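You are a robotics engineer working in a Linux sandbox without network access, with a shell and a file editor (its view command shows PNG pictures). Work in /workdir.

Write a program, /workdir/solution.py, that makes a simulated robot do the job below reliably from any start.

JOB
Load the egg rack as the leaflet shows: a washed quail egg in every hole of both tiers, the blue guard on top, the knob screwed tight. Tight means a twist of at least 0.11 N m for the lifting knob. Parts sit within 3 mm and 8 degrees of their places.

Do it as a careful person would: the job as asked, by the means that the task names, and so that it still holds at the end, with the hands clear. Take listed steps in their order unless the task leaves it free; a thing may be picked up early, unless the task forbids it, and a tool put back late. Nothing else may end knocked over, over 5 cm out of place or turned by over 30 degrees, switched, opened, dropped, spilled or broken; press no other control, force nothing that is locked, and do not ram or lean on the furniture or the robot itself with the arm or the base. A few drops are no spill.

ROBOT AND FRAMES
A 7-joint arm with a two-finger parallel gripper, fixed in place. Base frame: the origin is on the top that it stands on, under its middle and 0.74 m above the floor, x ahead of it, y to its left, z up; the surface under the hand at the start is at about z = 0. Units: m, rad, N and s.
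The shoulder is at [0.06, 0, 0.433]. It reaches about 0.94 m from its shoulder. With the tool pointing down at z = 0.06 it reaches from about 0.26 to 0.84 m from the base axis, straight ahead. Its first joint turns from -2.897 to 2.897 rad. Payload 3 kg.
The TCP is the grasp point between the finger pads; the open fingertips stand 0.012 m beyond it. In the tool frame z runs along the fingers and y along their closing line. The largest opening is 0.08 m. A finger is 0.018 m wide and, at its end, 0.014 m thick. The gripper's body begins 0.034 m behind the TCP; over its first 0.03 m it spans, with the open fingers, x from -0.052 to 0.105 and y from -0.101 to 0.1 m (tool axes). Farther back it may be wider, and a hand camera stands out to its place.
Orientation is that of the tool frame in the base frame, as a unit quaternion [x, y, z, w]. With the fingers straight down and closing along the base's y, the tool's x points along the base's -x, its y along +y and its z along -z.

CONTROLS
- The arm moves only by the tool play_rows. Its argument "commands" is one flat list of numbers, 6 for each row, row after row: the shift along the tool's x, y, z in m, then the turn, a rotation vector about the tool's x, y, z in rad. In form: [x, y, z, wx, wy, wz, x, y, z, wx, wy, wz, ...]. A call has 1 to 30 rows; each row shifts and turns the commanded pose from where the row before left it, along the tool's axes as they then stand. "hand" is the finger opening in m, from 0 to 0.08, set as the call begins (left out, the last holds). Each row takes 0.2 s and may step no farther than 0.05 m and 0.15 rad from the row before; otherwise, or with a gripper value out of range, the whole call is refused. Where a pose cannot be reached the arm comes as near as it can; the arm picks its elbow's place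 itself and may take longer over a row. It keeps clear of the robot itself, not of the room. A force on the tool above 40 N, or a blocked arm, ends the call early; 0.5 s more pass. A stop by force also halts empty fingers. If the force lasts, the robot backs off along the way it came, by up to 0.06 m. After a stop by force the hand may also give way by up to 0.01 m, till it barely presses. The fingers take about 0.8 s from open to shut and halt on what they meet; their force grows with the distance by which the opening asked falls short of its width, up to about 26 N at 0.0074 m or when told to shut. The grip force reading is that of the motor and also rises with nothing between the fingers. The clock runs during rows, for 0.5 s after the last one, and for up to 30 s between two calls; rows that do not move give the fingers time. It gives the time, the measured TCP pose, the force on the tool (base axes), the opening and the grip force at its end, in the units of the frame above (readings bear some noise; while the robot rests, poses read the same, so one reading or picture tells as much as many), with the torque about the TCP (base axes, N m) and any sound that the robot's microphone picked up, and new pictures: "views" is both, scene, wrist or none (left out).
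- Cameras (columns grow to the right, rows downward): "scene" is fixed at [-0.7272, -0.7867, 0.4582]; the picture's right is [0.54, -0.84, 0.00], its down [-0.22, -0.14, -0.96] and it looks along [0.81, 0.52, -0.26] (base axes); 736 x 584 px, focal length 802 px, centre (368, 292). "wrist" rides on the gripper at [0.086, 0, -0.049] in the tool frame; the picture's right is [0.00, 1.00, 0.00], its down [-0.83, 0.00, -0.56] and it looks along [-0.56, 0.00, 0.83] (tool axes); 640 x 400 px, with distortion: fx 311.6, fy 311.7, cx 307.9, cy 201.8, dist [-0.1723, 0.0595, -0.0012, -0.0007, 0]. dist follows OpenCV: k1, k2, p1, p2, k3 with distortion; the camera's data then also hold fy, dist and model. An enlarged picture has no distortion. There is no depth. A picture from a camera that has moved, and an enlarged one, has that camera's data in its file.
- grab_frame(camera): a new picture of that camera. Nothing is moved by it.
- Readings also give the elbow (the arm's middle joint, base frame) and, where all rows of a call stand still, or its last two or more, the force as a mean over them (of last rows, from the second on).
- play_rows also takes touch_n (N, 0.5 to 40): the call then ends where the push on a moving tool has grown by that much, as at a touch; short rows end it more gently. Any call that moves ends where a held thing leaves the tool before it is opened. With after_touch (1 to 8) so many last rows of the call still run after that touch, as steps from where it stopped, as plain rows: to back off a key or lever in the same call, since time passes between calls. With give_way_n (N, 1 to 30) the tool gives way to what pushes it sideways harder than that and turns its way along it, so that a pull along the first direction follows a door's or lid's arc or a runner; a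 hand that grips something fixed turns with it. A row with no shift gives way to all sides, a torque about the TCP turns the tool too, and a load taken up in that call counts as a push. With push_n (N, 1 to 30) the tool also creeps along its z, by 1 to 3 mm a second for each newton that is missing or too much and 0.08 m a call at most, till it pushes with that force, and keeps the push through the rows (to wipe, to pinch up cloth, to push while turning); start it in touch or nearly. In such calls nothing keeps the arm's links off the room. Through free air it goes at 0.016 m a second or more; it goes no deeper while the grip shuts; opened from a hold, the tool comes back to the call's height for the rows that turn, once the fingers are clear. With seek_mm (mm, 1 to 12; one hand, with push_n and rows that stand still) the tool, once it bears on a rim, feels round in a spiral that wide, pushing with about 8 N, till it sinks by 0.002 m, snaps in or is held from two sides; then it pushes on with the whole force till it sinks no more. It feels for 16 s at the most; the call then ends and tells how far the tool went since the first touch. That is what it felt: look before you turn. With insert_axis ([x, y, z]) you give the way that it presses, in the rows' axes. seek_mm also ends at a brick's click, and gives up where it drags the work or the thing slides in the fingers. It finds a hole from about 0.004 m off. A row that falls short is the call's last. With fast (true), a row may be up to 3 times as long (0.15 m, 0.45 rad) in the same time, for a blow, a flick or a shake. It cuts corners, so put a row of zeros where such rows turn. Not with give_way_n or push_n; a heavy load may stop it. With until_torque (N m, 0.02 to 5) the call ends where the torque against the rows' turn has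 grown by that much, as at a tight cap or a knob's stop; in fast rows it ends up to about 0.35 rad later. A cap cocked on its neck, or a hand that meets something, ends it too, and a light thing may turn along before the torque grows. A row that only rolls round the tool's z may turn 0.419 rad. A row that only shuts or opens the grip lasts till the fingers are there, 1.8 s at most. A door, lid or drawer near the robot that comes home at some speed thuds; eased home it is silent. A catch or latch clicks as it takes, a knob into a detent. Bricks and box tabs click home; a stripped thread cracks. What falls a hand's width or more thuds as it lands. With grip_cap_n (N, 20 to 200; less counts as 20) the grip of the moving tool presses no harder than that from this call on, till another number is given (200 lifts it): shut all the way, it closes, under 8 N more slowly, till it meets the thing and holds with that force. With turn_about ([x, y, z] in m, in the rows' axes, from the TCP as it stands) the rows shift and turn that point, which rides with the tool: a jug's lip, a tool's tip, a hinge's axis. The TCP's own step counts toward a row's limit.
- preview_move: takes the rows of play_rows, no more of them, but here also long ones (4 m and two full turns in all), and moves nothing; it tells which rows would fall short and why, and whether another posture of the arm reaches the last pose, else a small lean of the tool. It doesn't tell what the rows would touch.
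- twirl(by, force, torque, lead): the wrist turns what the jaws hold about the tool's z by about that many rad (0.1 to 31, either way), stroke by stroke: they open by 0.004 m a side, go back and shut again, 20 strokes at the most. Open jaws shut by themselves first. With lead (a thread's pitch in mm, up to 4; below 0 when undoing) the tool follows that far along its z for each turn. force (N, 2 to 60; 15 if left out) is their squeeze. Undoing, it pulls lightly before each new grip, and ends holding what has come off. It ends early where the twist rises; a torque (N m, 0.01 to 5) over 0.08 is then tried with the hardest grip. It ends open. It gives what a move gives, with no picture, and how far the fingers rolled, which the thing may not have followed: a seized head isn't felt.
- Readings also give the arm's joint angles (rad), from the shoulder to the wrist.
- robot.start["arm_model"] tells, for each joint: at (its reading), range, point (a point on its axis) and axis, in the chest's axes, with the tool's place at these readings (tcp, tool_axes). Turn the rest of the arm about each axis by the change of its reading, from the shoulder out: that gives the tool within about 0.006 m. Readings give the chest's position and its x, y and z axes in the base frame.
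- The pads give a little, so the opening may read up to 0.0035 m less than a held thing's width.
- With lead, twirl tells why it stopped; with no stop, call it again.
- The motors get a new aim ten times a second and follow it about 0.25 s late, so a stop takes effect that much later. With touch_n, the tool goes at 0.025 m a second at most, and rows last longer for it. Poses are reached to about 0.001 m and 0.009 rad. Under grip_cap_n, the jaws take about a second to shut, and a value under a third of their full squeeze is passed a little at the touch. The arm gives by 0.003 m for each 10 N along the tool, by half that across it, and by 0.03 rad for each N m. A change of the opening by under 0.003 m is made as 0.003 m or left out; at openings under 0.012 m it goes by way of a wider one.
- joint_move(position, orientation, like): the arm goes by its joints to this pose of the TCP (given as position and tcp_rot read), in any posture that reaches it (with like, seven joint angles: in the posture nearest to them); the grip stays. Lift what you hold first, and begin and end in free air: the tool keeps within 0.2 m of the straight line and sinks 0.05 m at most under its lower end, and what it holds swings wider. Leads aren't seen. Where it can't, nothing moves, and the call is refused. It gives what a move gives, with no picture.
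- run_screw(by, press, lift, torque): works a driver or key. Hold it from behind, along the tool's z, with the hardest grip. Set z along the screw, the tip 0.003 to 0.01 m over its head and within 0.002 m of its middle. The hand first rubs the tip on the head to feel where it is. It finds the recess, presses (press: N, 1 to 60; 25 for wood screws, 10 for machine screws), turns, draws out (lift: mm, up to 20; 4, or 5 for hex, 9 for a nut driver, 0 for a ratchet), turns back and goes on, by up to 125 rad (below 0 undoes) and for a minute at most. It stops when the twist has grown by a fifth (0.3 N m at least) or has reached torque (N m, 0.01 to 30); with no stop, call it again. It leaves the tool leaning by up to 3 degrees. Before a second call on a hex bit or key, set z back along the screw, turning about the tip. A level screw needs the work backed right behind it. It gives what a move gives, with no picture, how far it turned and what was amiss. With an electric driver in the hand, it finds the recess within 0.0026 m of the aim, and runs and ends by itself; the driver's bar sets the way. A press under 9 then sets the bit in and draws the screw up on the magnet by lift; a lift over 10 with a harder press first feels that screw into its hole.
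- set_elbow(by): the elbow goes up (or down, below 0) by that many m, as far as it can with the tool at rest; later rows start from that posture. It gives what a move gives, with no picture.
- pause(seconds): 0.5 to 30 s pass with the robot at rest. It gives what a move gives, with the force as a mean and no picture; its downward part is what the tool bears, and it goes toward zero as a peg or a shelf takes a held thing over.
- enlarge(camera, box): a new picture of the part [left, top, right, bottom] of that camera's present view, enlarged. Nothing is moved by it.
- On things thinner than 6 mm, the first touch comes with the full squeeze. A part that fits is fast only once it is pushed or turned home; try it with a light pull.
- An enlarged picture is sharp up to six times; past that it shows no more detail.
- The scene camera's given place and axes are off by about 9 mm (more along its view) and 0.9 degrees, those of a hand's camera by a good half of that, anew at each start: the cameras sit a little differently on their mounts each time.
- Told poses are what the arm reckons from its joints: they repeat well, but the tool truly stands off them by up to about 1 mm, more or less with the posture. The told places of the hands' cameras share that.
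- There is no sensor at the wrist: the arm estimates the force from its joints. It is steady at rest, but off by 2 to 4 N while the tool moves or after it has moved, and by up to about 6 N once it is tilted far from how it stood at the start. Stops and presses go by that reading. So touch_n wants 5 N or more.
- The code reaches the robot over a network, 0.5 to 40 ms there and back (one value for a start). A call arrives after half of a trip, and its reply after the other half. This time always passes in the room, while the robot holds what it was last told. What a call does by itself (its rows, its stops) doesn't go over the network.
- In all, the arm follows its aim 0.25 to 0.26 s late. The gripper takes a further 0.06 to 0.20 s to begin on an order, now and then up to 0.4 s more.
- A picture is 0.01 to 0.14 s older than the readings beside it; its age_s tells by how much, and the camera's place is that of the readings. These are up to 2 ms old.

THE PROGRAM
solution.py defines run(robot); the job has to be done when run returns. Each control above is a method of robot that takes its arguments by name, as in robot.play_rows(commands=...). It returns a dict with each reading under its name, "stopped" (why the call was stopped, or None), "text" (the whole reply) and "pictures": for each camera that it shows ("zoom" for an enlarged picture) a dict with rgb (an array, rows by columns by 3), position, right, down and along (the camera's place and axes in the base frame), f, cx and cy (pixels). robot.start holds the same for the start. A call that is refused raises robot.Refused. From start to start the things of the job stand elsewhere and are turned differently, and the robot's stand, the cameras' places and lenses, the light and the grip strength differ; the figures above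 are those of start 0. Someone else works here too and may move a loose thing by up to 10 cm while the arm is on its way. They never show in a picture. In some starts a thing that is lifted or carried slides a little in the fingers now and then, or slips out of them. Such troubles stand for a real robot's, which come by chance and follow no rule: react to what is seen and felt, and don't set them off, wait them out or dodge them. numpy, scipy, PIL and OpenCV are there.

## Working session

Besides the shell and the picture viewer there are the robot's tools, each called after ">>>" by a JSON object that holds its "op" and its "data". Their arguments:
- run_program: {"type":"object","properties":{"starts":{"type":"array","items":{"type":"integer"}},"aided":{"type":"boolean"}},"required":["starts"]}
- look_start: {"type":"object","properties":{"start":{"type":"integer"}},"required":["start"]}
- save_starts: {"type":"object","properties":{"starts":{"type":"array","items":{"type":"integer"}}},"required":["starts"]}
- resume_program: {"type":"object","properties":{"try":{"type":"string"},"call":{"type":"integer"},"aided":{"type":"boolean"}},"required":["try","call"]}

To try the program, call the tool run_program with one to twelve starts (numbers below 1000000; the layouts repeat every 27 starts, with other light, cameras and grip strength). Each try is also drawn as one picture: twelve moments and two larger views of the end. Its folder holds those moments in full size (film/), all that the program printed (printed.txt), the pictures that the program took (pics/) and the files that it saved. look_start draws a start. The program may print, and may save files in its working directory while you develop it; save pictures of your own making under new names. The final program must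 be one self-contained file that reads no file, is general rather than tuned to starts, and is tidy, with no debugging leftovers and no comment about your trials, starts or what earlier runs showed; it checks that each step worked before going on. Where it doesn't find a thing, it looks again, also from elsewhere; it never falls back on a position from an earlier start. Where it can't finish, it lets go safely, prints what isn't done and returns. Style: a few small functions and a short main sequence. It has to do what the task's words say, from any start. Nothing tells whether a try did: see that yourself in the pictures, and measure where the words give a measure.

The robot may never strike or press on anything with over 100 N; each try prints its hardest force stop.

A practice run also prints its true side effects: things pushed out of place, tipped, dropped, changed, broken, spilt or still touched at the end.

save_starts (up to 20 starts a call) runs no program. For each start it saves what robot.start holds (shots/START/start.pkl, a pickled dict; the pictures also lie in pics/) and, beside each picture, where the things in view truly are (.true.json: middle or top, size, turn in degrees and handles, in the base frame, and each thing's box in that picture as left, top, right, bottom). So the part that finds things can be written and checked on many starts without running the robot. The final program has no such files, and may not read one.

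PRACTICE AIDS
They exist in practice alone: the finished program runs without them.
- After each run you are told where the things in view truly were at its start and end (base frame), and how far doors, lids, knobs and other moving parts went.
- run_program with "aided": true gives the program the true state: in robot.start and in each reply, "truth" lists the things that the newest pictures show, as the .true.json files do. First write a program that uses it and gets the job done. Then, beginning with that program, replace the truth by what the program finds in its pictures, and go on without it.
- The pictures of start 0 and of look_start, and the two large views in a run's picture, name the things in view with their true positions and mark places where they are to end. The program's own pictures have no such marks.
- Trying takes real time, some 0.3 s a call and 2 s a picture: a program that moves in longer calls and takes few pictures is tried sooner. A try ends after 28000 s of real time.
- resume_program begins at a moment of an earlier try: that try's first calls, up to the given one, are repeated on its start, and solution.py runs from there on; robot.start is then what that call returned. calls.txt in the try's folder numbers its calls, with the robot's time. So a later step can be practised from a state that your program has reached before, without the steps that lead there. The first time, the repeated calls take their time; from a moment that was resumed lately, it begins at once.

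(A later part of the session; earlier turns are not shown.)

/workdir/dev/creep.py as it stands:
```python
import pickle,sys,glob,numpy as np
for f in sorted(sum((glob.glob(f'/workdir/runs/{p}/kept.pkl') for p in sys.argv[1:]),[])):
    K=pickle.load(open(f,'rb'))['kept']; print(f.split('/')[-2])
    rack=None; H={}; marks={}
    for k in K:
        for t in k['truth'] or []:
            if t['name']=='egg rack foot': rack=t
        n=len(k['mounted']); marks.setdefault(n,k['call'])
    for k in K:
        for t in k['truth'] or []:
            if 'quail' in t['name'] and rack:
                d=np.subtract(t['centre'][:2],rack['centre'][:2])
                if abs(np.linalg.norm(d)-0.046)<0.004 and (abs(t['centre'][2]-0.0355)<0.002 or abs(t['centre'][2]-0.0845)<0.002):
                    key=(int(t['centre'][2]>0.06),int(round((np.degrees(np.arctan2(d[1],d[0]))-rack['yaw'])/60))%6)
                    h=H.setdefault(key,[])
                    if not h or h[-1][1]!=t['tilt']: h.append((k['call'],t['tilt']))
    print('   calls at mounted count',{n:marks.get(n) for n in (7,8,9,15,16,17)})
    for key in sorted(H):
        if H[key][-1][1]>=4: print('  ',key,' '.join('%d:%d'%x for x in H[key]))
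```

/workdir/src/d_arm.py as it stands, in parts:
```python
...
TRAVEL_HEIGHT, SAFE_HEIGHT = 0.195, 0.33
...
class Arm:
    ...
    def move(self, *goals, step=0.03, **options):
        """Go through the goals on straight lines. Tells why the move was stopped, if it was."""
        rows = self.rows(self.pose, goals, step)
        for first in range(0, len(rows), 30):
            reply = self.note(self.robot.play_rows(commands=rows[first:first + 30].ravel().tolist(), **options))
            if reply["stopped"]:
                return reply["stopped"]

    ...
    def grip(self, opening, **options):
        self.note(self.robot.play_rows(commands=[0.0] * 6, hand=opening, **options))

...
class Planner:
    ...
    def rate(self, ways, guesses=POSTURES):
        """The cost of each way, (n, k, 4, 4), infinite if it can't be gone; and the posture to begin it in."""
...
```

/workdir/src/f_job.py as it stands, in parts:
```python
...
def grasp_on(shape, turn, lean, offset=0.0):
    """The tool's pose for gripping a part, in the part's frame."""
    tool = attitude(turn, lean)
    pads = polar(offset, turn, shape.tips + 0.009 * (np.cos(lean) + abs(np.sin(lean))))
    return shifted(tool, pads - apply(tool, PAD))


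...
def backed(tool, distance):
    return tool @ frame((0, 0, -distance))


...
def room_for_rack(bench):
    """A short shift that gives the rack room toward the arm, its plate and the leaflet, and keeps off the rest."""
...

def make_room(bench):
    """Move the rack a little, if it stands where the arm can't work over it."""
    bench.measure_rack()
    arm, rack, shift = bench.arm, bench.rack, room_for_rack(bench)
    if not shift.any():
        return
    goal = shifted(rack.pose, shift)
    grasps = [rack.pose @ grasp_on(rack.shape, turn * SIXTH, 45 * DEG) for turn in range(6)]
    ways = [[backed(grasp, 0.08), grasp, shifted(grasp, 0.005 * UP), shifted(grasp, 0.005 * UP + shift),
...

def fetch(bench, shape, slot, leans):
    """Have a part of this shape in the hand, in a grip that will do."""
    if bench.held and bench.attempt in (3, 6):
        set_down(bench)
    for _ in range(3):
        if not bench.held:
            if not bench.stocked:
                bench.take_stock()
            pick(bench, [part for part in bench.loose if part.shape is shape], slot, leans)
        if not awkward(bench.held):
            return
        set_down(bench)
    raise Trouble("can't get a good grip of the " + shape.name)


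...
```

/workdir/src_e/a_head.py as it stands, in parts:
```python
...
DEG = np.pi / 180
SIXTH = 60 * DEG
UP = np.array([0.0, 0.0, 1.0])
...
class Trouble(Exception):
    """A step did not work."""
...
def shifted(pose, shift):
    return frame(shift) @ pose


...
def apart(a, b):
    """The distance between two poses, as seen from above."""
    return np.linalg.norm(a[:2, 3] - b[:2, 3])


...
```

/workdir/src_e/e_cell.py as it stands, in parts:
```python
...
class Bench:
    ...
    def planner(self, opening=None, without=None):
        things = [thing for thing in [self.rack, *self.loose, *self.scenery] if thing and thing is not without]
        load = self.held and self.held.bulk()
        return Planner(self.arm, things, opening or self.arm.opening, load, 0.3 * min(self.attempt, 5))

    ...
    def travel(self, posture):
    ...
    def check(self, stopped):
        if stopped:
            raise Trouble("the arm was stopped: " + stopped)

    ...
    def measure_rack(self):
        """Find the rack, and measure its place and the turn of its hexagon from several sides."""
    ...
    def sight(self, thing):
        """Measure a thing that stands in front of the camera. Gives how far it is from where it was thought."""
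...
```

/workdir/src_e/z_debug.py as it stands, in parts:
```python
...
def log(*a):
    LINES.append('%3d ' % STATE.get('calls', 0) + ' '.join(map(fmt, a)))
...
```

>>> {"op": "run_program", "data": {"starts": [382,383,384,385,386,387,388,389,390,391,392,393], "aided": true}}

```text
start 382: the program ran to its end; ended at 959 s after 762 calls; force stops 0; side effects: none; picture: runs/113_start382/film.png
truly, at the start (base frame, m): egg rack foot middle [0.348, -0.081, 0.067], turned -145.0 degrees; egg tier middle [0.15, -0.176, 0.027], turned -137.0 degrees; washed quail egg middle [0.489, 0.186, 0.03], turned -135.0 degrees; washed quail egg middle [0.453, 0.15, 0.03], turned -45.0 degrees; washed quail egg middle [0.416, 0.113, 0.03], turned 45.0 degrees; washed quail egg middle [0.379, 0.076, 0.03], turned 135.0 degrees; washed quail egg middle [0.526, 0.15, 0.03], turned -135.0 degrees; washed quail egg middle [0.489, 0.113, 0.03], turned -45.0 degrees; egg tier middle [0.034, -0.286, 0.027], turned -137.0 degrees; washed quail egg middle [0.453, 0.076, 0.03], turned 45.0 degrees; washed quail egg middle [0.416, 0.04, 0.03], turned 135.0 degrees; washed quail egg middle [0.563, 0.113, 0.03], turned -135.0 degrees; washed quail egg middle [0.526, 0.076, 0.03], turned -45.0 degrees; washed quail egg middle [0.489, 0.04, 0.03], turned 45.0 degrees; washed quail egg middle [0.452, 0.003, 0.03], turned 135.0 degrees; orange spacer middle [0.15, -0.338, 0.018], turned -134.0 degrees
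truly, at the end (base frame, m): egg rack foot middle [0.371, -0.088, 0.067], turned -146.0 degrees; egg tier middle [0.371, -0.088, 0.089], turned -87.0 degrees; washed quail egg middle [0.375, -0.134, 0.035], turned 174.0 degrees; washed quail egg middle [0.33, -0.069, 0.036], turned -105.0 degrees; washed quail egg middle [0.334, -0.114, 0.035], turned 41.0 degrees; egg tier middle [0.372, -0.088, 0.041], turned -85.0 degrees; washed quail egg middle [0.33, -0.067, 0.085], turned -107.0 degrees; washed quail egg middle [0.333, -0.113, 0.085], turned -58.0 degrees; washed quail egg middle [0.369, -0.042, 0.084], turned -8.0 degrees; washed quail egg middle [0.41, -0.063, 0.085], turned -18.0 degrees; washed quail egg middle [0.374, -0.134, 0.084], turned 88.0 degrees; washed quail egg middle [0.412, -0.109, 0.084], turned 171.0 degrees; blue egg guard middle [0.371, -0.088, 0.114], turned -87.0 degrees; lifting knob middle [0.371, -0.088, 0.137], turned -45.0 degrees; egg rack leaflet middle [0.567, -0.311, 0.133], turned -131.0 degrees; green egg board middle [0.474, 0.091, 0.016], turned -135.0 degrees
The rack is loaded and its knob is tight.
mounted 17 real 913 s, cpu 115 s

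start 383: the program ran to its end; ended at 886 s after 697 calls; force stops 0; side effects: none; picture: runs/113_start383/film.png
truly, at the start (base frame, m): egg rack foot middle [0.338, -0.142, 0.067], turned -146.0 degrees; egg tier middle [0.141, -0.216, 0.027], turned -141.0 degrees; washed quail egg middle [0.454, 0.151, 0.03], turned -135.0 degrees; washed quail egg middle [0.417, 0.114, 0.03], turned -45.0 degrees; washed quail egg middle [0.381, 0.078, 0.03], turned 45.0 degrees; washed quail egg middle [0.344, 0.041, 0.03], turned 135.0 degrees; washed quail egg middle [0.491, 0.114, 0.03], turned -135.0 degrees; washed quail egg middle [0.454, 0.078, 0.03], turned -45.0 degrees; egg tier middle [0.017, -0.317, 0.027], turned -141.0 degrees; washed quail egg middle [0.417, 0.041, 0.03], turned 45.0 degrees; washed quail egg middle [0.38, 0.004, 0.03], turned 135.0 degrees; washed quail egg middle [0.527, 0.078, 0.03], turned -135.0 degrees; washed quail egg middle [0.491, 0.041, 0.03], turned -45.0 degrees; washed quail egg middle [0.454, 0.004, 0.03], turned 45.0 degrees; washed quail egg middle [0.417, -0.032, 0.03], turned 135.0 degrees; orange spacer middle [0.126, -0.406, 0.018], turned -138.0 degrees
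truly, at the end (base frame, m): egg rack foot middle [0.338, -0.141, 0.067], turned -146.0 degrees; egg tier middle [0.338, -0.141, 0.089], turned -86.0 degrees; washed quail egg middle [0.297, -0.121, 0.084], turned 133.0 degrees; washed quail egg middle [0.301, -0.167, 0.085], turned 11.0 degrees; washed quail egg middle [0.377, -0.116, 0.036], turned -47.0 degrees; egg tier middle [0.338, -0.141, 0.041], turned -146.0 degrees; washed quail egg middle [0.297, -0.121, 0.036], turned -115.0 degrees; washed quail egg middle [0.335, -0.096, 0.036], turned -161.0 degrees; washed quail egg middle [0.335, -0.096, 0.084], turned -97.0 degrees; washed quail egg middle [0.342, -0.187, 0.085], turned -39.0 degrees; washed quail egg middle [0.377, -0.115, 0.085], turned 65.0 degrees; washed quail egg middle [0.38, -0.161, 0.084], turned -179.0 degrees; blue egg guard middle [0.338, -0.141, 0.114], turned -88.0 degrees; lifting knob middle [0.338, -0.141, 0.137], turned 52.0 degrees; egg rack leaflet middle [0.456, -0.392, 0.133], turned -136.0 degrees; green egg board middle [0.439, 0.056, 0.016], turned -135.0 degrees
The rack is loaded and its knob is tight.
mounted 17 real 853 s, cpu 107 s

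start 384: the program ran to its end; ended at 942 s after 750 calls; force stops 0; side effects: none; picture: runs/113_start384/film.png
truly, at the start (base frame, m): egg rack foot middle [0.382, 0.089, 0.067], turned 91.0 degrees; egg tier middle [0.253, -0.092, 0.027], turned -89.0 degrees; washed quail egg middle [0.214, 0.378, 0.03], turned -90.0 degrees; washed quail egg middle [0.214, 0.326, 0.03], turned 0.0 degrees; washed quail egg middle [0.214, 0.274, 0.03], turned 90.0 degrees; washed quail egg middle [0.214, 0.222, 0.03], turned 180.0 degrees; washed quail egg middle [0.266, 0.378, 0.03], turned -90.0 degrees; washed quail egg middle [0.266, 0.326, 0.03], turned 0.0 degrees; egg tier middle [0.255, -0.252, 0.027], turned -89.0 degrees; washed quail egg middle [0.266, 0.274, 0.03], turned 90.0 degrees; washed quail egg middle [0.266, 0.222, 0.03], turned 180.0 degrees; washed quail egg middle [0.318, 0.378, 0.03], turned -90.0 degrees; washed quail egg middle [0.318, 0.326, 0.03], turned 0.0 degrees; washed quail egg middle [0.318, 0.274, 0.03], turned 90.0 degrees; washed quail egg middle [0.318, 0.222, 0.03], turned 180.0 degrees; orange spacer middle [0.375, -0.193, 0.018], turned -1.0 degrees
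truly, at the end (base frame, m): egg rack foot middle [0.379, 0.089, 0.067], turned 94.0 degrees; egg tier middle [0.379, 0.089, 0.089], turned 31.0 degrees; washed quail egg middle [0.341, 0.064, 0.036], turned -115.0 degrees; washed quail egg middle [0.34, 0.065, 0.085], turned -89.0 degrees; washed quail egg middle [0.419, 0.113, 0.085], turned 76.0 degrees; washed quail egg middle [0.381, 0.043, 0.036], turned -167.0 degrees; washed quail egg middle [0.42, 0.068, 0.035], turned -20.0 degrees; egg tier middle [0.379, 0.089, 0.041], turned 33.0 degrees; washed quail egg middle [0.339, 0.111, 0.084], turned -118.0 degrees; washed quail egg middle [0.38, 0.043, 0.085], turned -80.0 degrees; washed quail egg middle [0.42, 0.067, 0.084], turned 68.0 degrees; washed quail egg middle [0.379, 0.135, 0.085], turned 60.0 degrees; blue egg guard middle [0.379, 0.089, 0.114], turned -27.0 degrees; lifting knob middle [0.379, 0.089, 0.137], turned -83.0 degrees; egg rack leaflet middle [0.616, 0.135, 0.133], turned -80.0 degrees
The rack is loaded and its knob is tight.
mounted 17 real 919 s, cpu 113 s

start 385: the program ran to its end; ended at 1011 s after 790 calls; force stops 0; side effects: none; picture: runs/113_start385/film.png
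truly, at the start (base frame, m): egg rack foot middle [0.347, 0.12, 0.067], turned -80.0 degrees; egg tier middle [0.254, -0.07, 0.027], turned -92.0 degrees; washed quail egg middle [0.214, 0.428, 0.03], turned -90.0 degrees; washed quail egg middle [0.214, 0.376, 0.03], turned 0.0 degrees; washed quail egg middle [0.214, 0.324, 0.03], turned 90.0 degrees; washed quail egg middle [0.214, 0.272, 0.03], turned 180.0 degrees; washed quail egg middle [0.266, 0.428, 0.03], turned -90.0 degrees; washed quail egg middle [0.266, 0.376, 0.03], turned 0.0 degrees; egg tier middle [0.248, -0.23, 0.027], turned -92.0 degrees; washed quail egg middle [0.266, 0.324, 0.03], turned 90.0 degrees; washed quail egg middle [0.266, 0.272, 0.03], turned 180.0 degrees; washed quail egg middle [0.318, 0.428, 0.03], turned -90.0 degrees; washed quail egg middle [0.318, 0.376, 0.03], turned 0.0 degrees; washed quail egg middle [0.318, 0.324, 0.03], turned 90.0 degrees; washed quail egg middle [0.318, 0.272, 0.03], turned 180.0 degrees; orange spacer middle [0.411, -0.281, 0.018], turned 116.0 degrees
truly, at the end (base frame, m): egg rack foot middle [0.346, 0.12, 0.067], turned -78.0 degrees; egg tier middle [0.346, 0.12, 0.089], turned -18.0 degrees; washed quail egg middle [0.303, 0.135, 0.035], turned 74.0 degrees; washed quail egg middle [0.381, 0.15, 0.036], turned 63.0 degrees; washed quail egg middle [0.302, 0.134, 0.085], turned -152.0 degrees; washed quail egg middle [0.311, 0.09, 0.036], turned 38.0 degrees; egg tier middle [0.346, 0.12, 0.041], turned 41.0 degrees; washed quail egg middle [0.337, 0.165, 0.036], turned 100.0 degrees; washed quail egg middle [0.355, 0.075, 0.085], turned 173.0 degrees; washed quail egg middle [0.312, 0.089, 0.085], turned 145.0 degrees; washed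 quail egg middle [0.39, 0.106, 0.084], turned -24.0 degrees; washed quail egg middle [0.336, 0.165, 0.084], turned 103.0 degrees; washed quail egg middle [0.38, 0.151, 0.084], turned -161.0 degrees; blue egg guard middle [0.346, 0.12, 0.114], turned -20.0 degrees; lifting knob middle [0.346, 0.12, 0.137], turned -81.0 degrees; egg rack leaflet middle [0.589, 0.14, 0.133], turned -90.0 degrees
The rack is loaded and its knob is tight.
mounted 17 real 947 s, cpu 129 s

start 386: the program ran to its end; ended at 1128 s after 901 calls; force stops 0; side effects: none; picture: runs/113_start386/film.png
truly, at the start (base frame, m): egg rack foot middle [0.327, -0.157, 0.067], turned 135.0 degrees; egg tier middle [0.131, -0.214, 0.027], turned -141.0 degrees; washed quail egg middle [0.458, 0.153, 0.03], turned -136.0 degrees; washed quail egg middle [0.421, 0.116, 0.03], turned -46.0 degrees; washed quail egg middle [0.383, 0.081, 0.03], turned 44.0 degrees; washed quail egg middle [0.345, 0.044, 0.03], turned 134.0 degrees; washed quail egg middle [0.494, 0.115, 0.03], turned -136.0 degrees; washed quail egg middle [0.457, 0.079, 0.03], turned -46.0 degrees; egg tier middle [0.007, -0.315, 0.027], turned -141.0 degrees; washed quail egg middle [0.419, 0.043, 0.03], turned 44.0 degrees; washed quail egg middle [0.382, 0.007, 0.03], turned 134.0 degrees; washed quail egg middle [0.53, 0.078, 0.03], turned -136.0 degrees; washed quail egg middle [0.493, 0.042, 0.03], turned -46.0 degrees; washed quail egg middle [0.455, 0.006, 0.03], turned 44.0 degrees; washed quail egg middle [0.418, -0.03, 0.03], turned 134.0 degrees; orange spacer middle [0.116, -0.414, 0.018], turned 19.0 degrees
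truly, at the end (base frame, m): egg rack foot middle [0.327, -0.157, 0.067], turned 135.0 degrees; egg tier middle [0.327, -0.157, 0.089], turned -44.0 degrees; washed quail egg middle [0.283, -0.17, 0.085], turned 139.0 degrees; washed quail egg middle [0.371, -0.143, 0.036], turned -168.0 degrees; washed quail egg middle [0.294, -0.125, 0.084], turned -103.0 degrees; egg tier middle [0.327, -0.157, 0.041], turned -43.0 degrees; washed quail egg middle [0.294, -0.126, 0.036], turned -129.0 degrees; washed quail egg middle [0.338, -0.112, 0.035], turned 173.0 degrees; washed quail egg middle [0.338, -0.112, 0.085], turned -73.0 degrees; washed quail egg middle [0.372, -0.144, 0.084], turned -7.0 degrees; washed quail egg middle [0.361, -0.188, 0.084], turned -56.0 degrees; washed quail egg middle [0.317, -0.201, 0.084], turned 83.0 degrees; blue egg guard middle [0.327, -0.157, 0.114], turned -105.0 degrees; lifting knob middle [0.327, -0.157, 0.137], turned 55.0 degrees; egg rack leaflet middle [0.553, -0.274, 0.133], turned -137.0 degrees
The rack is loaded and its knob is tight.
mounted 17 real 1027 s, cpu 131 s

start 387: the program ran to its end; ended at 935 s after 736 calls; force stops 0; side effects: none; picture: runs/113_start387/film.png
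truly, at the start (base frame, m): egg rack foot middle [0.376, -0.063, 0.067], turned -135.0 degrees; egg tier middle [0.213, -0.148, 0.027], turned -138.0 degrees; washed quail egg middle [0.527, 0.225, 0.03], turned -136.0 degrees; washed quail egg middle [0.49, 0.189, 0.03], turned -46.0 degrees; washed quail egg middle [0.453, 0.153, 0.03], turned 44.0 degrees; washed quail egg middle [0.416, 0.117, 0.03], turned 134.0 degrees; washed quail egg middle [0.564, 0.188, 0.03], turned -136.0 degrees; washed quail egg middle [0.526, 0.152, 0.03], turned -46.0 degrees; egg tier middle [0.094, -0.255, 0.027], turned -138.0 degrees; washed quail egg middle [0.489, 0.116, 0.03], turned 44.0 degrees; washed quail egg middle [0.452, 0.08, 0.03], turned 134.0 degrees; washed quail egg middle [0.6, 0.151, 0.03], turned -136.0 degrees; washed quail egg middle [0.563, 0.115, 0.03], turned -46.0 degrees; washed quail egg middle [0.526, 0.079, 0.03], turned 44.0 degrees; washed quail egg middle [0.488, 0.042, 0.03], turned 134.0 degrees; orange spacer middle [0.233, -0.306, 0.018], turned -82.0 degrees
truly, at the end (base frame, m): egg rack foot middle [0.375, -0.063, 0.067], turned -135.0 degrees; egg tier middle [0.375, -0.063, 0.089], turned -136.0 degrees; washed quail egg middle [0.364, -0.018, 0.036], turned 77.0 degrees; washed quail egg middle [0.331, -0.051, 0.036], turned -12.0 degrees; washed quail egg middle [0.342, -0.095, 0.085], turned 154.0 degrees; washed quail egg middle [0.331, -0.05, 0.085], turned 66.0 degrees; egg tier middle [0.375, -0.063, 0.041], turned -76.0 degrees; washed quail egg middle [0.408, -0.031, 0.035], turned 143.0 degrees; washed quail egg middle [0.364, -0.018, 0.084], turned -7.0 degrees; washed quail egg middle [0.387, -0.108, 0.085],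 turned -37.0 degrees; washed quail egg middle [0.408, -0.031, 0.084], turned 75.0 degrees; washed quail egg middle [0.419, -0.075, 0.085], turned 75.0 degrees; blue egg guard middle [0.375, -0.063, 0.114], turned -137.0 degrees; lifting knob middle [0.375, -0.063, 0.137], turned 44.0 degrees; egg rack leaflet middle [0.67, -0.188, 0.133], turned -131.0 degrees; green egg board middle [0.51, 0.131, 0.016], turned -136.0 degrees
The rack is loaded and its knob is tight.
mounted 17 real 887 s, cpu 110 s

start 388: the program ran to its end; ended at 867 s after 684 calls; force stops 0; side effects: none; picture: runs/113_start388/film.png
truly, at the start (base frame, m): egg rack foot middle [0.385, 0.13, 0.067], turned 22.0 degrees; egg tier middle [0.228, -0.074, 0.027], turned -94.0 degrees; washed quail egg middle [0.214, 0.428, 0.03], turned -90.0 degrees; washed quail egg middle [0.214, 0.376, 0.03], turned 0.0 degrees; washed quail egg middle [0.214, 0.324, 0.03], turned 90.0 degrees; washed quail egg middle [0.214, 0.272, 0.03], turned 180.0 degrees; washed quail egg middle [0.266, 0.428, 0.03], turned -90.0 degrees; washed quail egg middle [0.266, 0.376, 0.03], turned 0.0 degrees; egg tier middle [0.217, -0.234, 0.027], turned -94.0 degrees; washed quail egg middle [0.266, 0.324, 0.03], turned 90.0 degrees; washed quail egg middle [0.266, 0.272, 0.03], turned 180.0 degrees; washed quail egg middle [0.318, 0.428, 0.03], turned -90.0 degrees; washed quail egg middle [0.318, 0.376, 0.03], turned 0.0 degrees; washed quail egg middle [0.318, 0.324, 0.03], turned 90.0 degrees; washed quail egg middle [0.318, 0.272, 0.03], turned 180.0 degrees; orange spacer middle [0.404, -0.219, 0.018], turned 19.0 degrees
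truly, at the end (base frame, m): egg rack foot middle [0.385, 0.13, 0.067], turned 22.0 degrees; egg tier middle [0.385, 0.13, 0.089], turned 22.0 degrees; washed quail egg middle [0.342, 0.113, 0.084], turned 65.0 degrees; washed quail egg middle [0.379, 0.084, 0.035], turned -33.0 degrees; washed quail egg middle [0.378, 0.085, 0.084], turned 58.0 degrees; washed quail egg middle [0.421, 0.102, 0.035], turned -121.0 degrees; egg tier middle [0.385, 0.13, 0.041], turned 22.0 degrees; washed quail egg middle [0.342, 0.112, 0.035], turned -164.0 degrees; washed quail egg middle [0.348, 0.158, 0.085], turned -40.0 degrees; washed quail egg middle [0.421, 0.102, 0.085], turned -14.0 degrees; washed quail egg middle [0.391, 0.176, 0.085], turned 77.0 degrees; washed quail egg middle [0.427, 0.148, 0.084], turned -171.0 degrees; blue egg guard middle [0.385, 0.13, 0.114], turned -38.0 degrees; lifting knob middle [0.385, 0.13, 0.137], turned 33.0 degrees; egg rack leaflet middle [0.619, 0.086, 0.133], turned -86.0 degrees
The rack is loaded and its knob is tight.
mounted 17 real 826 s, cpu 105 s

start 389: the program ran to its end; ended at 1111 s after 883 calls; force stops 0; side effects: none; picture: runs/113_start389/film.png
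truly, at the start (base frame, m): egg rack foot middle [0.339, -0.141, 0.067], turned -33.0 degrees; egg tier middle [0.134, -0.2, 0.027], turned -141.0 degrees; washed quail egg middle [0.454, 0.151, 0.03], turned -135.0 degrees; washed quail egg middle [0.417, 0.114, 0.03], turned -45.0 degrees; washed quail egg middle [0.381, 0.078, 0.03], turned 45.0 degrees; washed quail egg middle [0.344, 0.041, 0.03], turned 135.0 degrees; washed quail egg middle [0.491, 0.114, 0.03], turned -135.0 degrees; washed quail egg middle [0.454, 0.078, 0.03], turned -45.0 degrees; egg tier middle [0.01, -0.301, 0.027], turned -141.0 degrees; washed quail egg middle [0.417, 0.041, 0.03], turned 45.0 degrees; washed quail egg middle [0.38, 0.004, 0.03], turned 135.0 degrees; washed quail egg middle [0.527, 0.078, 0.03], turned -135.0 degrees; washed quail egg middle [0.491, 0.041, 0.03], turned -45.0 degrees; washed quail egg middle [0.454, 0.004, 0.03], turned 45.0 degrees; washed quail egg middle [0.417, -0.033, 0.03], turned 135.0 degrees; orange spacer middle [0.125, -0.352, 0.018], turned 159.0 degrees
truly, at the end (base frame, m): egg rack foot middle [0.339, -0.14, 0.067], turned -32.0 degrees; egg tier middle [0.339, -0.14, 0.089], turned -94.0 degrees; washed quail egg middle [0.301, -0.114, 0.084], turned 38.0 degrees; washed quail egg middle [0.381, -0.121, 0.036], turned -59.0 degrees; washed quail egg middle [0.298, -0.16, 0.085], turned 12.0 degrees; egg tier middle [0.339, -0.14, 0.041], turned -155.0 degrees; washed quail egg middle [0.343, -0.094, 0.036], turned -174.0 degrees; washed quail egg middle [0.381, -0.12, 0.084], turned -107.0 degrees; washed quail egg middle [0.336, -0.186, 0.084], turned -9.0 degrees; washed quail egg middle [0.342, -0.094, 0.085], turned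 152.0 degrees; washed quail egg middle [0.377, -0.166, 0.085], turned 180.0 degrees; blue egg guard middle [0.339, -0.14, 0.114], turned -34.0 degrees; lifting knob middle [0.339, -0.14, 0.137], turned -97.0 degrees; egg rack leaflet middle [0.528, -0.327, 0.133], turned -134.0 degrees; green egg board middle [0.438, 0.057, 0.016], turned -135.0 degrees
The rack is loaded and its knob is tight.
mounted 17 real 1007 s, cpu 132 s

start 390: the program ran to its end; ended at 1016 s after 799 calls; force stops 0; side effects: none; picture: runs/113_start390/film.png
truly, at the start (base frame, m): egg rack foot middle [0.275, 0.331, 0.067], turned -91.0 degrees; egg tier middle [0.238, 0.121, 0.027], turned -85.0 degrees; washed quail egg middle [0.214, 0.628, 0.03], turned -90.0 degrees; washed quail egg middle [0.214, 0.576, 0.03], turned 0.0 degrees; washed quail egg middle [0.214, 0.524, 0.03], turned 90.0 degrees; washed quail egg middle [0.214, 0.472, 0.03], turned 180.0 degrees; washed quail egg middle [0.266, 0.628, 0.03], turned -90.0 degrees; washed quail egg middle [0.266, 0.576, 0.03], turned 0.0 degrees; egg tier middle [0.252, -0.038, 0.027], turned -85.0 degrees; washed quail egg middle [0.266, 0.524, 0.03], turned 90.0 degrees; washed quail egg middle [0.266, 0.472, 0.03], turned 180.0 degrees; washed quail egg middle [0.318, 0.628, 0.03], turned -90.0 degrees; washed quail egg middle [0.318, 0.576, 0.03], turned 0.0 degrees; washed quail egg middle [0.318, 0.524, 0.03], turned 90.0 degrees; washed quail egg middle [0.318, 0.472, 0.03], turned 180.0 degrees; orange spacer middle [0.35, -0.071, 0.018], turned 101.0 degrees
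truly, at the end (base frame, m): egg rack foot middle [0.275, 0.331, 0.067], turned -92.0 degrees; egg tier middle [0.275, 0.331, 0.089], turned -94.0 degrees; washed quail egg middle [0.234, 0.312, 0.084], turned 83.0 degrees; washed quail egg middle [0.234, 0.31, 0.035], turned -131.0 degrees; washed quail egg middle [0.272, 0.286, 0.085], turned 143.0 degrees; washed quail egg middle [0.278, 0.377, 0.035], turned 1.0 degrees; egg tier middle [0.275, 0.331, 0.041], turned -33.0 degrees; washed quail egg middle [0.237, 0.356, 0.036], turned -126.0 degrees; washed quail egg middle [0.317, 0.351, 0.084], turned -61.0 degrees; washed quail egg middle [0.279, 0.377, 0.084], turned 34.0 degrees; washed quail egg middle [0.237, 0.357, 0.085], turned -173.0 degrees; washed quail egg middle [0.313, 0.306, 0.084], turned 173.0 degrees; blue egg guard middle [0.275, 0.332, 0.114], turned -33.0 degrees; lifting knob middle [0.275, 0.331, 0.137], turned 54.0 degrees; green egg board middle [0.271, 0.549, 0.016], turned -90.0 degrees
The rack is loaded and its knob is tight.
mounted 17 real 934 s, cpu 116 s

start 391: the program ran to its end; ended at 1067 s after 855 calls; force stops 0; side effects: none; picture: runs/113_start391/film.png
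truly, at the start (base frame, m): egg rack foot middle [0.518, 0.083, 0.067], turned -146.0 degrees; egg tier middle [0.319, 0.008, 0.027], turned -132.0 degrees; washed quail egg middle [0.666, 0.363, 0.03], turned -135.0 degrees; washed quail egg middle [0.629, 0.326, 0.03], turned -45.0 degrees; washed quail egg middle [0.593, 0.29, 0.03], turned 45.0 degrees; washed quail egg middle [0.556, 0.253, 0.03], turned 135.0 degrees; washed quail egg middle [0.703, 0.326, 0.03], turned -135.0 degrees; washed quail egg middle [0.666, 0.29, 0.03], turned -45.0 degrees; egg tier middle [0.212, -0.111, 0.027], turned -132.0 degrees; washed quail egg middle [0.629, 0.253, 0.03], turned 45.0 degrees; washed quail egg middle [0.593, 0.216, 0.03], turned 135.0 degrees; washed quail egg middle [0.74, 0.29, 0.03], turned -135.0 degrees; washed quail egg middle [0.703, 0.253, 0.03], turned -45.0 degrees; washed quail egg middle [0.666, 0.216, 0.03], turned 45.0 degrees; washed quail egg middle [0.629, 0.18, 0.03], turned 135.0 degrees; orange spacer middle [0.359, -0.204, 0.018], turned -20.0 degrees
truly, at the end (base frame, m): egg rack foot middle [0.518, 0.083, 0.067], turned -147.0 degrees; egg tier middle [0.518, 0.083, 0.041], turned -86.0 degrees; washed quail egg middle [0.556, 0.109, 0.036], turned 166.0 degrees; washed quail egg middle [0.515, 0.129, 0.035], turned -1.0 degrees; washed quail egg middle [0.477, 0.103, 0.036], turned 156.0 degrees; washed quail egg middle [0.521, 0.037, 0.084], turned -5.0 degrees; washed quail egg middle [0.48, 0.058, 0.084], turned -179.0 degrees; egg tier middle [0.518, 0.083, 0.089], turned -87.0 degrees; washed quail egg middle [0.559, 0.063, 0.084], turned 90.0 degrees; washed quail egg middle [0.515, 0.129, 0.084], turned 82.0 degrees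; washed quail egg middle [0.477, 0.104, 0.085], turned -151.0 degrees; washed quail egg middle [0.556, 0.108, 0.084], turned 125.0 degrees; blue egg guard middle [0.518, 0.083, 0.114], turned -87.0 degrees; lifting knob middle [0.518, 0.083, 0.137], turned -62.0 degrees; tier board middle [0.314, -0.095, 0.016], turned -132.0 degrees; egg rack leaflet middle [0.677, -0.217, 0.133], turned -128.0 degrees
The rack is loaded and its knob is tight.
mounted 17 real 989 s, cpu 121 s

start 392: the program ran to its end; ended at 1013 s after 793 calls; force stops 1, the hardest at 40 N; side effects: none; picture: runs/113_start392/film.png
truly, at the start (base frame, m): egg rack foot middle [0.37, 0.111, 0.067], turned -7.0 degrees; egg tier middle [0.225, -0.078, 0.027], turned -92.0 degrees; washed quail egg middle [0.214, 0.428, 0.03], turned -90.0 degrees; washed quail egg middle [0.214, 0.376, 0.03], turned 0.0 degrees; washed quail egg middle [0.214, 0.324, 0.03], turned 90.0 degrees; washed quail egg middle [0.214, 0.272, 0.03], turned 180.0 degrees; washed quail egg middle [0.266, 0.428, 0.03], turned -90.0 degrees; washed quail egg middle [0.266, 0.376, 0.03], turned 0.0 degrees; egg tier middle [0.221, -0.238, 0.027], turned -92.0 degrees; washed quail egg middle [0.266, 0.324, 0.03], turned 90.0 degrees; washed quail egg middle [0.266, 0.272, 0.03], turned 180.0 degrees; washed quail egg middle [0.318, 0.428, 0.03], turned -90.0 degrees; washed quail egg middle [0.318, 0.376, 0.03], turned 0.0 degrees; washed quail egg middle [0.318, 0.324, 0.03], turned 90.0 degrees; washed quail egg middle [0.318, 0.272, 0.03], turned 180.0 degrees; orange spacer middle [0.336, -0.192, 0.018], turned -43.0 degrees
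truly, at the end (base frame, m): egg rack foot middle [0.334, 0.158, 0.067], turned -2.0 degrees; egg tier middle [0.334, 0.158, 0.089], turned -2.0 degrees; washed quail egg middle [0.288, 0.161, 0.035], turned 84.0 degrees; washed quail egg middle [0.359, 0.197, 0.036], turned -82.0 degrees; washed quail egg middle [0.38, 0.156, 0.085], turned -137.0 degrees; egg tier middle [0.334, 0.158, 0.041], turned -3.0 degrees; washed quail egg middle [0.313, 0.199, 0.035], turned 121.0 degrees; washed quail egg middle [0.313, 0.199, 0.085], turned 149.0 degrees; washed quail egg middle [0.355, 0.117, 0.084], turned -102.0 degrees; washed quail egg middle [0.309, 0.119, 0.085], turned -110.0 degrees; washed quail egg middle [0.288, 0.16, 0.084], turned 174.0 degrees; washed quail egg middle [0.359, 0.197, 0.084], turned 30.0 degrees; blue egg guard middle [0.334, 0.158, 0.114], turned -61.0 degrees; lifting knob middle [0.334, 0.158, 0.137], turned 164.0 degrees; egg rack leaflet middle [0.593, 0.11, 0.133], turned -91.0 degrees; green egg board middle [0.269, 0.351, 0.016], turned -90.0 degrees
The rack is loaded and its knob is tight.
mounted 17 real 954 s, cpu 116 s

start 393: the program ran to its end; ended at 986 s after 774 calls; force stops 0; side effects: none; picture: runs/113_start393/film.png
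truly, at the start (base frame, m): egg rack foot middle [0.316, -0.14, 0.067], turned -122.0 degrees; egg tier middle [0.13, -0.205, 0.027], turned -135.0 degrees; washed quail egg middle [0.454, 0.151, 0.03], turned -135.0 degrees; washed quail egg middle [0.417, 0.114, 0.03], turned -45.0 degrees; washed quail egg middle [0.381, 0.078, 0.03], turned 45.0 degrees; washed quail egg middle [0.344, 0.041, 0.03], turned 135.0 degrees; washed quail egg middle [0.491, 0.114, 0.03], turned -135.0 degrees; washed quail egg middle [0.454, 0.078, 0.03], turned -45.0 degrees; egg tier middle [0.018, -0.319, 0.027], turned -135.0 degrees; washed quail egg middle [0.417, 0.041, 0.03], turned 45.0 degrees; washed quail egg middle [0.38, 0.004, 0.03], turned 135.0 degrees; washed quail egg middle [0.527, 0.078, 0.03], turned -135.0 degrees; washed quail egg middle [0.491, 0.041, 0.03], turned -45.0 degrees; washed quail egg middle [0.454, 0.004, 0.03], turned 45.0 degrees; washed quail egg middle [0.417, -0.033, 0.03], turned 135.0 degrees; orange spacer middle [0.099, -0.486, 0.018], turned -26.0 degrees
truly, at the end (base frame, m): egg rack foot middle [0.338, -0.167, 0.067], turned -120.0 degrees; egg tier middle [0.338, -0.167, 0.089], turned -60.0 degrees; washed quail egg middle [0.362, -0.128, 0.036], turned -150.0 degrees; washed quail egg middle [0.292, -0.167, 0.084], turned 162.0 degrees; washed quail egg middle [0.315, -0.206, 0.084], turned 66.0 degrees; washed quail egg middle [0.384, -0.169, 0.036], turned -92.0 degrees; egg tier middle [0.338, -0.167, 0.041], turned -63.0 degrees; washed quail egg middle [0.316, -0.126, 0.036], turned -147.0 degrees; washed quail egg middle [0.361, -0.207, 0.084], turned -67.0 degrees; washed quail egg middle [0.361, -0.127, 0.085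], turned 46.0 degrees; washed quail egg middle [0.384, -0.167, 0.084], turned 25.0 degrees; washed quail egg middle [0.315, -0.127, 0.085], turned -82.0 degrees; blue egg guard middle [0.338, -0.167, 0.114], turned -121.0 degrees; lifting knob middle [0.338, -0.167, 0.137], turned -49.0 degrees; egg rack leaflet middle [0.608, -0.275, 0.133], turned -140.0 degrees; green egg board middle [0.438, 0.058, 0.016], turned -135.0 degrees
The rack is loaded and its knob is tight.
mounted 17 real 930 s, cpu 117 s
```

```bash
cd /workdir && cp dev/final_e.py solution.py; python3 dev/creep.py '113_*' | grep -v "calls at"; for d in runs/113_*; do echo $d; grep -E "screw |TRUTH|followed|torque" $d/log.txt | cut -c1-130; done | grep -v "^$" | head -150
```

```text
113_start382
113_start383
   (1, 0) 378:2 637:3 675:4
   (1, 1) 428:4 456:2 534:3 675:4
113_start384
113_start385
   (0, 3) 223:2 356:3 771:4
113_start386
113_start387
   (0, 5) 125:6 160:3 251:4
   (1, 0) 476:2 677:3 715:4
113_start388
113_start389
   (1, 2) 531:2 559:4 822:5 860:6
113_start390
   (1, 0) 429:5 455:3 780:4
113_start391
113_start392
   (0, 1) 372:4 400:1 457:2 736:3 784:4
113_start393
   (0, 2) 326:2 354:3 434:4 714:5
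   (1, 3) 561:1 714:2 752:3 762:4
runs/113_start382
669 screw 0.85 4.00 0.84 [1.64 0.92 -1.61 2.84 1.31 0.96 -2.71] [11.62]
679   TRUTH rack [0.373, -0.089] -143.0 knob 0.143 rel 103 eggs 3
702   followed -0.01 18.30
726   TRUTH rack [0.373, -0.089] -143.0 knob 0.137 rel 166 eggs 3
729   followed -0.01 36.60
737   TRUTH rack [0.372, -0.088] -149.0 knob 0.137 rel 101 eggs 3
740   followed 5.74 37.98
744 NOTE play_rows ['stopped in row 3: the torque grew by the amount asked [371.20 -88.80 148.10]
747   TRUTH rack [0.371, -0.088] -146.0 knob 0.137 rel 101 eggs 3
750   followed -2.49 38.04
runs/113_start383
600 screw 1.02 4.00 0.98 [1.49 1.01 -1.62 2.88 1.36 1.04 -2.04] [11.96]
614   TRUTH rack [0.338, -0.141] -146.0 knob 0.143 rel 202 eggs 3
637   followed -0.08 18.31
661   TRUTH rack [0.338, -0.141] -146.0 knob 0.137 rel 266 eggs 3
664   followed 0.09 36.59
672   TRUTH rack [0.338, -0.141] -146.0 knob 0.137 rel 198 eggs 4
675   followed 0.40 38.08
679 NOTE play_rows ['stopped in row 3: the torque grew by the amount asked [338.50 -141.20 148.30]
682   TRUTH rack [0.338, -0.141] -146.0 knob 0.137 rel 198 eggs 4
685   followed -0.07 38.11
runs/113_start384
660 screw 0.82 4.00 0.82 [2.17 0.72 -1.63 2.83 1.18 0.79 -2.79] [9.90]
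670   TRUTH rack [0.38, 0.089] 94.0 knob 0.143 rel 186 eggs 3
693   followed 0.04 18.29
717   TRUTH rack [0.38, 0.089] 94.0 knob 0.137 rel 249 eggs 3
720   followed 0.06 36.60
728   TRUTH rack [0.38, 0.089] 93.0 knob 0.137 rel 185 eggs 3
731   followed 0.58 38.08
735 NOTE play_rows ['stopped in row 3: the torque grew by the amount asked [379.50 89.20 149.10]
738   TRUTH rack [0.379, 0.089] 94.0 knob 0.137 rel 183 eggs 3
741   followed -0.16 38.10
runs/113_start385
699 screw 1.48 4.00 1.43 [0.95 -0.25 -0.69 2.99 -0.43 0.38 -1.06] [7.56]
710   TRUTH rack [0.346, 0.12] -80.0 knob 0.143 rel 2 eggs 3
733   followed 0.00 18.30
757   TRUTH rack [0.346, 0.12] -80.0 knob 0.137 rel 68 eggs 3
760   followed 0.01 36.59
768   TRUTH rack [0.347, 0.12] -81.0 knob 0.137 rel 358 eggs 4
771   followed 0.65 38.07
775 NOTE play_rows ['stopped in row 3: the torque grew by the amount asked [346.20 118.00 147.90]
778   TRUTH rack [0.346, 0.12] -78.0 knob 0.137 rel 357 eggs 4
781   followed -2.17 38.13
runs/113_start386
805 screw 1.05 4.00 1.00 [1.44 1.03 -1.62 2.88 1.37 1.06 -2.11] [12.02]
817   TRUTH rack [0.327, -0.157] 135.0 knob 0.143 rel 284 eggs 3
840   followed -0.12 18.30
864   TRUTH rack [0.327, -0.157] 135.0 knob 0.137 rel 346 eggs 3
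867   followed 0.11 36.60
875   TRUTH rack [0.327, -0.157] 135.0 knob 0.137 rel 280 eggs 3
878   followed 0.34 38.08
882 NOTE play_rows ['stopped in row 3: the torque grew by the amount asked [326.60 -157.40 147.40]
885   TRUTH rack [0.327, -0.157] 135.0 knob 0.137 rel 280 eggs 3
888   followed -0.03 38.09
runs/113_start387
647 screw 0.95 4.00 0.84 [1.73 0.94 -1.61 2.85 1.33 0.99 -2.11] [11.73]
654   TRUTH rack [0.376, -0.063] -135.0 knob 0.143 rel 183 eggs 4
677   followed -0.08 18.32
701   TRUTH rack [0.375, -0.063] -135.0 knob 0.137 rel 247 eggs 4
704   followed 0.04 36.61
712   TRUTH rack [0.375, -0.063] -136.0 knob 0.137 rel 179 eggs 4
715   followed 0.36 38.08
719 NOTE play_rows ['stopped in row 4: the torque grew by the amount asked [375.90 -62.60 147.80]
722   TRUTH rack [0.375, -0.063] -135.0 knob 0.137 rel 179 eggs 4
725   followed -0.76 38.17
runs/113_start388
596 screw 0.82 4.00 0.82 [2.22 0.62 -1.61 2.79 1.09 0.71 -1.94] [9.24]
604   TRUTH rack [0.385, 0.13] 22.0 knob 0.143 rel 13 eggs 2
627   followed 0.03 18.29
651   TRUTH rack [0.385, 0.13] 22.0 knob 0.137 rel 76 eggs 2
654   followed 0.06 36.59
662   TRUTH rack [0.385, 0.13] 22.0 knob 0.137 rel 11 eggs 3
665   followed 0.59 38.08
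669 NOTE play_rows ['stopped in row 3: the torque grew by the amount asked [384.80 130.10 147.10]
672   TRUTH rack [0.385, 0.13] 22.0 knob 0.137 rel 11 eggs 3
675   followed -0.14 38.13
runs/113_start389
786 screw 1.01 4.00 0.97 [1.49 1.01 -1.62 2.87 1.36 1.04 -2.04] [11.97]
799   TRUTH rack [0.339, -0.14] -33.0 knob 0.143 rel 298 eggs 4
822   followed 0.03 18.29
846   TRUTH rack [0.339, -0.14] -33.0 knob 0.137 rel 2 eggs 5
849   followed 0.05 36.59
857   TRUTH rack [0.339, -0.14] -33.0 knob 0.137 rel 295 eggs 6
860   followed 0.53 38.08
864 NOTE play_rows ['stopped in row 3: the torque grew by the amount asked [339.60 -139.90 147.30]
867   TRUTH rack [0.339, -0.14] -32.0 knob 0.137 rel 295 eggs 6
870   followed -0.55 38.10
runs/113_start390
712 screw 0.71 4.00 0.68 [1.03 0.00 -0.03 2.74 0.00 0.40 -1.45] [8.25]
719   TRUTH rack [0.275, 0.331] -91.0 knob 0.143 rel 147 eggs 3
742   followed -0.18 18.30
766   TRUTH rack [0.275, 0.331] -91.0 knob 0.137 rel 210 eggs 3
769   followed 0.05 36.60
777   TRUTH rack [0.275, 0.331] -91.0 knob 0.137 rel 146 eggs 4
780   followed 0.15 38.09
784 NOTE play_rows ['stopped in row 5: the torque grew by the amount asked [275.80 330.80 147.60]
787   TRUTH rack [0.275, 0.331] -92.0 knob 0.137 rel 146 eggs 4
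790   followed 1.01 38.25
runs/113_start391
768 screw 0.64 4.00 0.56 [0.18 0.16 -0.00 2.52 -0.00 0.47 -1.74] [9.82]
775   TRUTH rack [0.518, 0.083] -146.0 knob 0.143 rel 87 eggs 2
798   followed -0.02 18.30
822   TRUTH rack [0.518, 0.083] -146.0 knob 0.137 rel 150 eggs 3
825   followed 0.14 36.61
833   TRUTH rack [0.518, 0.083] -147.0 knob 0.137 rel 86 eggs 3
836   followed 0.64 38.08
840 NOTE play_rows ['stopped in row 4: the torque grew by the amount asked [519.00 81.10 149.20]
843   TRUTH rack [0.518, 0.083] -147.0 knob 0.137 rel 85 eggs 3
846   followed -0.06 38.18
runs/113_start392
703 screw 1.38 4.00 1.32 [0.52 -0.19 -0.00 2.99 -0.00 0.35 -1.40] [8.29]
713   TRUTH rack [0.334, 0.158] -3.0 knob 0.143 rel 172 eggs 3
736   followed -0.12 18.30
760   TRUTH rack [0.334, 0.158] -3.0 knob 0.137 rel 236 eggs 3
763   followed 0.00 36.60
771   TRUTH rack [0.334, 0.158] -3.0 knob 0.137 rel 168 eggs 3
774   followed 0.14 38.09
778 NOTE play_rows ['stops so far: 1, the hardest at 40 N', 'stopped in row 3: the torque grew by the amount asked [334.30 157.50 
781   TRUTH rack [0.334, 0.158] -2.0 knob 0.137 rel 166 eggs 4
784   followed -0.83 38.12
runs/113_start393
684 screw 0.93 4.00 0.83 [1.38 0.93 -1.61 2.84 1.32 0.97 -2.10] [11.66]
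691   TRUTH rack [0.338, -0.167] -123.0 knob 0.143 rel 77 eggs 4
714   followed -0.05 18.28
738   TRUTH rack [0.338, -0.167] -123.0 knob 0.137 rel 140 eggs 5
741   followed 0.03 36.61
749   TRUTH rack [0.338, -0.167] -123.0 knob 0.137 rel 71 eggs 5
752   followed 0.29 38.08
756 NOTE play_rows ['stopped in row 3: the torque grew by the amount asked [338.50 -166.40 147.20]
759   TRUTH rack [0.338, -0.167] -120.0 knob 0.137 rel 71 eggs 5
762   followed -2.25 38.15
```

```bash
cd /workdir && grep -n -B12 -A22 -i "above 40\|force on the tool" runs/113_start392/log.txt | cut -c1-200 | head -90
```

```text
55- 51 stock egg (214.1 377.8 13.0 y0.0 t0.0) pic 11,12,13
56- 51 stock egg (266.1 271.8 13.0 y0.0 t0.0) pic 11,12,13
57- 51 stock egg (318.1 323.8 13.0 y0.0 t0.0) pic 11,12,13
58- 51 stock egg (266.1 427.8 13.0 y0.0 t0.0) pic 11,12,13
59- 51 stock egg (214.1 323.8 13.0 y0.0 t0.0) pic 11,12,13
60- 51 stock egg (266.1 375.8 13.0 y0.0 t0.0) pic 11,12,13
61- 51 stock egg (318.1 427.8 13.0 y0.0 t0.0) pic 11,12,13
62- 51 stock egg (214.1 427.8 13.0 y0.0 t0.0) pic 11,12,13
63- 54   search rack 0.40 (367.5 110.5 0.0 y0.0 t0.0)
64- 63   search rack 0.60 (370.0 110.0 0.0 y0.0 t0.0)
65- 63 post (369.9 110.1 0.0 y-6.4 t0.0) 0.65 pic 15,16,17
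66- 63 room (369.9 110.1 0.0 y-6.4 t0.0) [-2.60 14.77 0.00] 0.17 [0.95 0.41 -0.16 2.60 -1.03 0.79 -0.21]
67: 65 NOTE joint_move ['stops so far: 1, the hardest at 40 N', 'stopped: the force on the tool passed its limit at 40 N (the readings are from after the stop) [348.30 165.20 137.10]
68: 65 TROUBLE the arm was stopped: the force on the tool passed its limit at 40 N (the readings are from after the stop); the commanded pose is now the measured one
69- 69 NOTE joint_move ['stops so far: 1, the hardest at 40 N'] [348.40 164.50 195.20]
70- 70 NOTE joint_move ['stops so far: 1, the hardest at 40 N'] [400.20 110.10 387.70]
71- 72   search rack 0.52 (298.4 156.6 0.0 y-6.4 t0.0)
72- 73 NOTE joint_move ['stops so far: 1, the hardest at 40 N'] [290.50 215.70 228.90]
73- 76 NOTE joint_move ['stops so far: 1, the hardest at 40 N'] [297.50 162.30 195.30]
74- 79 NOTE joint_move ['stops so far: 1, the hardest at 40 N'] [551.30 276.80 502.60]
75- 80 NOTE joint_move ['stops so far: 1, the hardest at 40 N'] [293.60 159.20 195.20]
76- 82   search rack 0.63 (297.9 156.1 0.0 y-6.4 t0.0)
77- 82 post (299.1 156.8 0.0 y-3.6 t0.0) 0.64 pic 20,21,22
78- 82 room (299.1 156.8 0.0 y-3.6 t0.0) [35.00 0.00 0.00] 0.42 [-0.08 0.36 0.15 2.72 1.09 0.76 0.11]
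79- 83 NOTE joint_move ['stops so far: 1, the hardest at 40 N'] [301.80 93.10 186.60]
80- 84 NOTE joint_move ['stops so far: 1, the hardest at 40 N'] [325.10 104.20 194.90]
81- 85 NOTE joint_move ['stops so far: 1, the hardest at 40 N'] [325.40 103.80 113.10]
82- 87   search rack 0.65 (298.6 156.3 0.0 y-3.6 t0.0)
83- 87 sight rack (299.0 156.8 0.0 y-3.6 t0.0) match 0.73 moved 0.06 pic 23
84- 88 NOTE play_rows ['stops so far: 1, the hardest at 40 N'] [309.50 135.90 77.40]
85- 89 NOTE play_rows ['stops so far: 1, the hardest at 40 N'] [300.00 154.40 56.90]
86- 90 NOTE play_rows ['stops so far: 1, the hardest at 40 N'] [299.80 154.20 56.90]
87- 90   gripped 10.10 [-1.50 -2.40 1.30]
88- 91 NOTE play_rows ['stops so far: 1, the hardest at 40 N'] [335.50 154.10 61.50]
89- 92 NOTE play_rows ['stops so far: 1, the hardest at 40 N'] [334.40 155.50 57.10]
90- 93 NOTE play_rows ['stops so far: 1, the hardest at 40 N'] [334.50 155.50 57.20]
```

```bash
cd /workdir && python3 - <<'EOF'
exec(open('/workdir/dev/ed.py').read())
s = open('/workdir/src/f_job.py').read()
a, b = s.index('def make_room'), s.index('def fetch')
new = '''def carrying_way(grasp, shift):
    """From high above down to the rack's post, along with it, and back along the fingers."""
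    before, lifted = backed(grasp, 0.08), shifted(grasp, 0.005 * UP)
    return [shifted(before, (TRAVEL_HEIGHT - before[2, 3]) * UP), before, grasp,
            lifted, shifted(lifted, shift), shifted(grasp, shift), backed(shifted(grasp, shift), 0.05)]


def feel_for_rack(bench, goal):
    """Go gently to a goal at the rack, if that still stands where it stood. Tells whether the hand got there."""
    if bench.sight(bench.rack) > 0.003:
        raise Trouble("the rack is not where it was")
    return not bench.arm.move(goal, step=0.005, touch_n=10, hand=0.035)


def make_room(bench):
    """Move the rack a little, if it stands where the arm can't work over it."""
    bench.measure_rack()
    arm, rack, shift = bench.arm, bench.rack, room_for_rack(bench)
    if not shift.any():
        return
    goal = shifted(rack.pose, shift)
    ways = [carrying_way(rack.pose @ grasp_on(rack.shape, turn * SIXTH, 45 * DEG), shift) for turn in range(6)]
    costs, postures = bench.planner(0.035, without=rack).rate(ways)
    way = ways[costs.argmin()]
    log('room', rack.pose, shift * 1000, costs.min(), postures[costs.argmin()]) #DBG
    if not np.isfinite(costs.min()):
        raise Trouble("there is no clear way to take the rack")
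    bench.travel(postures[costs.argmin()])
    if feel_for_rack(bench, way[1]) and feel_for_rack(bench, way[2]):
        arm.grip(0.0, grip_cap_n=200)
        log('  gripped', arm.opening * 1000, arm.force) #DBG
        if abs(arm.opening - rack.shape.width) < 0.003 and not arm.move(*way[3:5], step=0.005):
            arm.move(way[5], step=0.002)
            rack.pose = goal
        arm.grip(0.035)
    bench.check(arm.move(backed(arm.pose, 0.08), step=0.015))
    bench.measure_rack()
    if apart(rack.pose, goal) > 0.012:
        raise Trouble("the rack has not come along")


'''
open('/workdir/src/f_job.py', 'w').write(s[:a] + new + s[b:])
EOF
./build.sh final && python3 dev/lint.py; grep -l "^ *[0-9]* room " runs/*/log.txt | sed 's/.*start//; s/\/.*//' | sort -n | uniq | tr '\n' ' '; echo; grep -l "TROUBLE the rack is not where" runs/*/log.txt | sed 's/runs.//; s/\/.*//' | tr '\n' ' '; sed -n 60,72p runs/113_start392/log.txt | cut -c1-150; sed -n 62,68p runs/113_start392/calls.txt
```

```text
1723 solution.py
unused local pads_outline eye 246
unused local outline_scores score 567
0 2 4 15 16 20 22 29 42 70 101 103 106 108 109 110 112 214 215 216 218 301 313 321 322 324 326 328 339 340 378 380 382 392 393 
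011_start6 015_start0 024_start70 026_start101 041_start102 041_start104 041_start35 041_start57 059_start102 072_start342 073_start321 073_start329  51 stock egg (266.1 375.8 13.0 y0.0 t0.0) pic 11,12,13
 51 stock egg (318.1 427.8 13.0 y0.0 t0.0) pic 11,12,13
 51 stock egg (214.1 427.8 13.0 y0.0 t0.0) pic 11,12,13
 54   search rack 0.40 (367.5 110.5 0.0 y0.0 t0.0)
 63   search rack 0.60 (370.0 110.0 0.0 y0.0 t0.0)
 63 post (369.9 110.1 0.0 y-6.4 t0.0) 0.65 pic 15,16,17
 63 room (369.9 110.1 0.0 y-6.4 t0.0) [-2.60 14.77 0.00] 0.17 [0.95 0.41 -0.16 2.60 -1.03 0.79 -0.21]
 65 NOTE joint_move ['stops so far: 1, the hardest at 40 N', 'stopped: the force on the tool passed its limit at 40 N (the readings are from after the
 65 TROUBLE the arm was stopped: the force on the tool passed its limit at 40 N (the readings are from after the stop); the commanded pose is now the 
 69 NOTE joint_move ['stops so far: 1, the hardest at 40 N'] [348.40 164.50 195.20]
 70 NOTE joint_move ['stops so far: 1, the hardest at 40 N'] [400.20 110.10 387.70]
 72   search rack 0.52 (298.4 156.6 0.0 y-6.4 t0.0)
 73 NOTE joint_move ['stops so far: 1, the hardest at 40 N'] [290.50 215.70 228.90]
62 95.3 s pause
63 95.3 s enlarge
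64 97.5 s joint_move
65 98.8 s joint_move
66 99.8 s pause
67 100.9 s pause
68 100.9 s grab_frame
```

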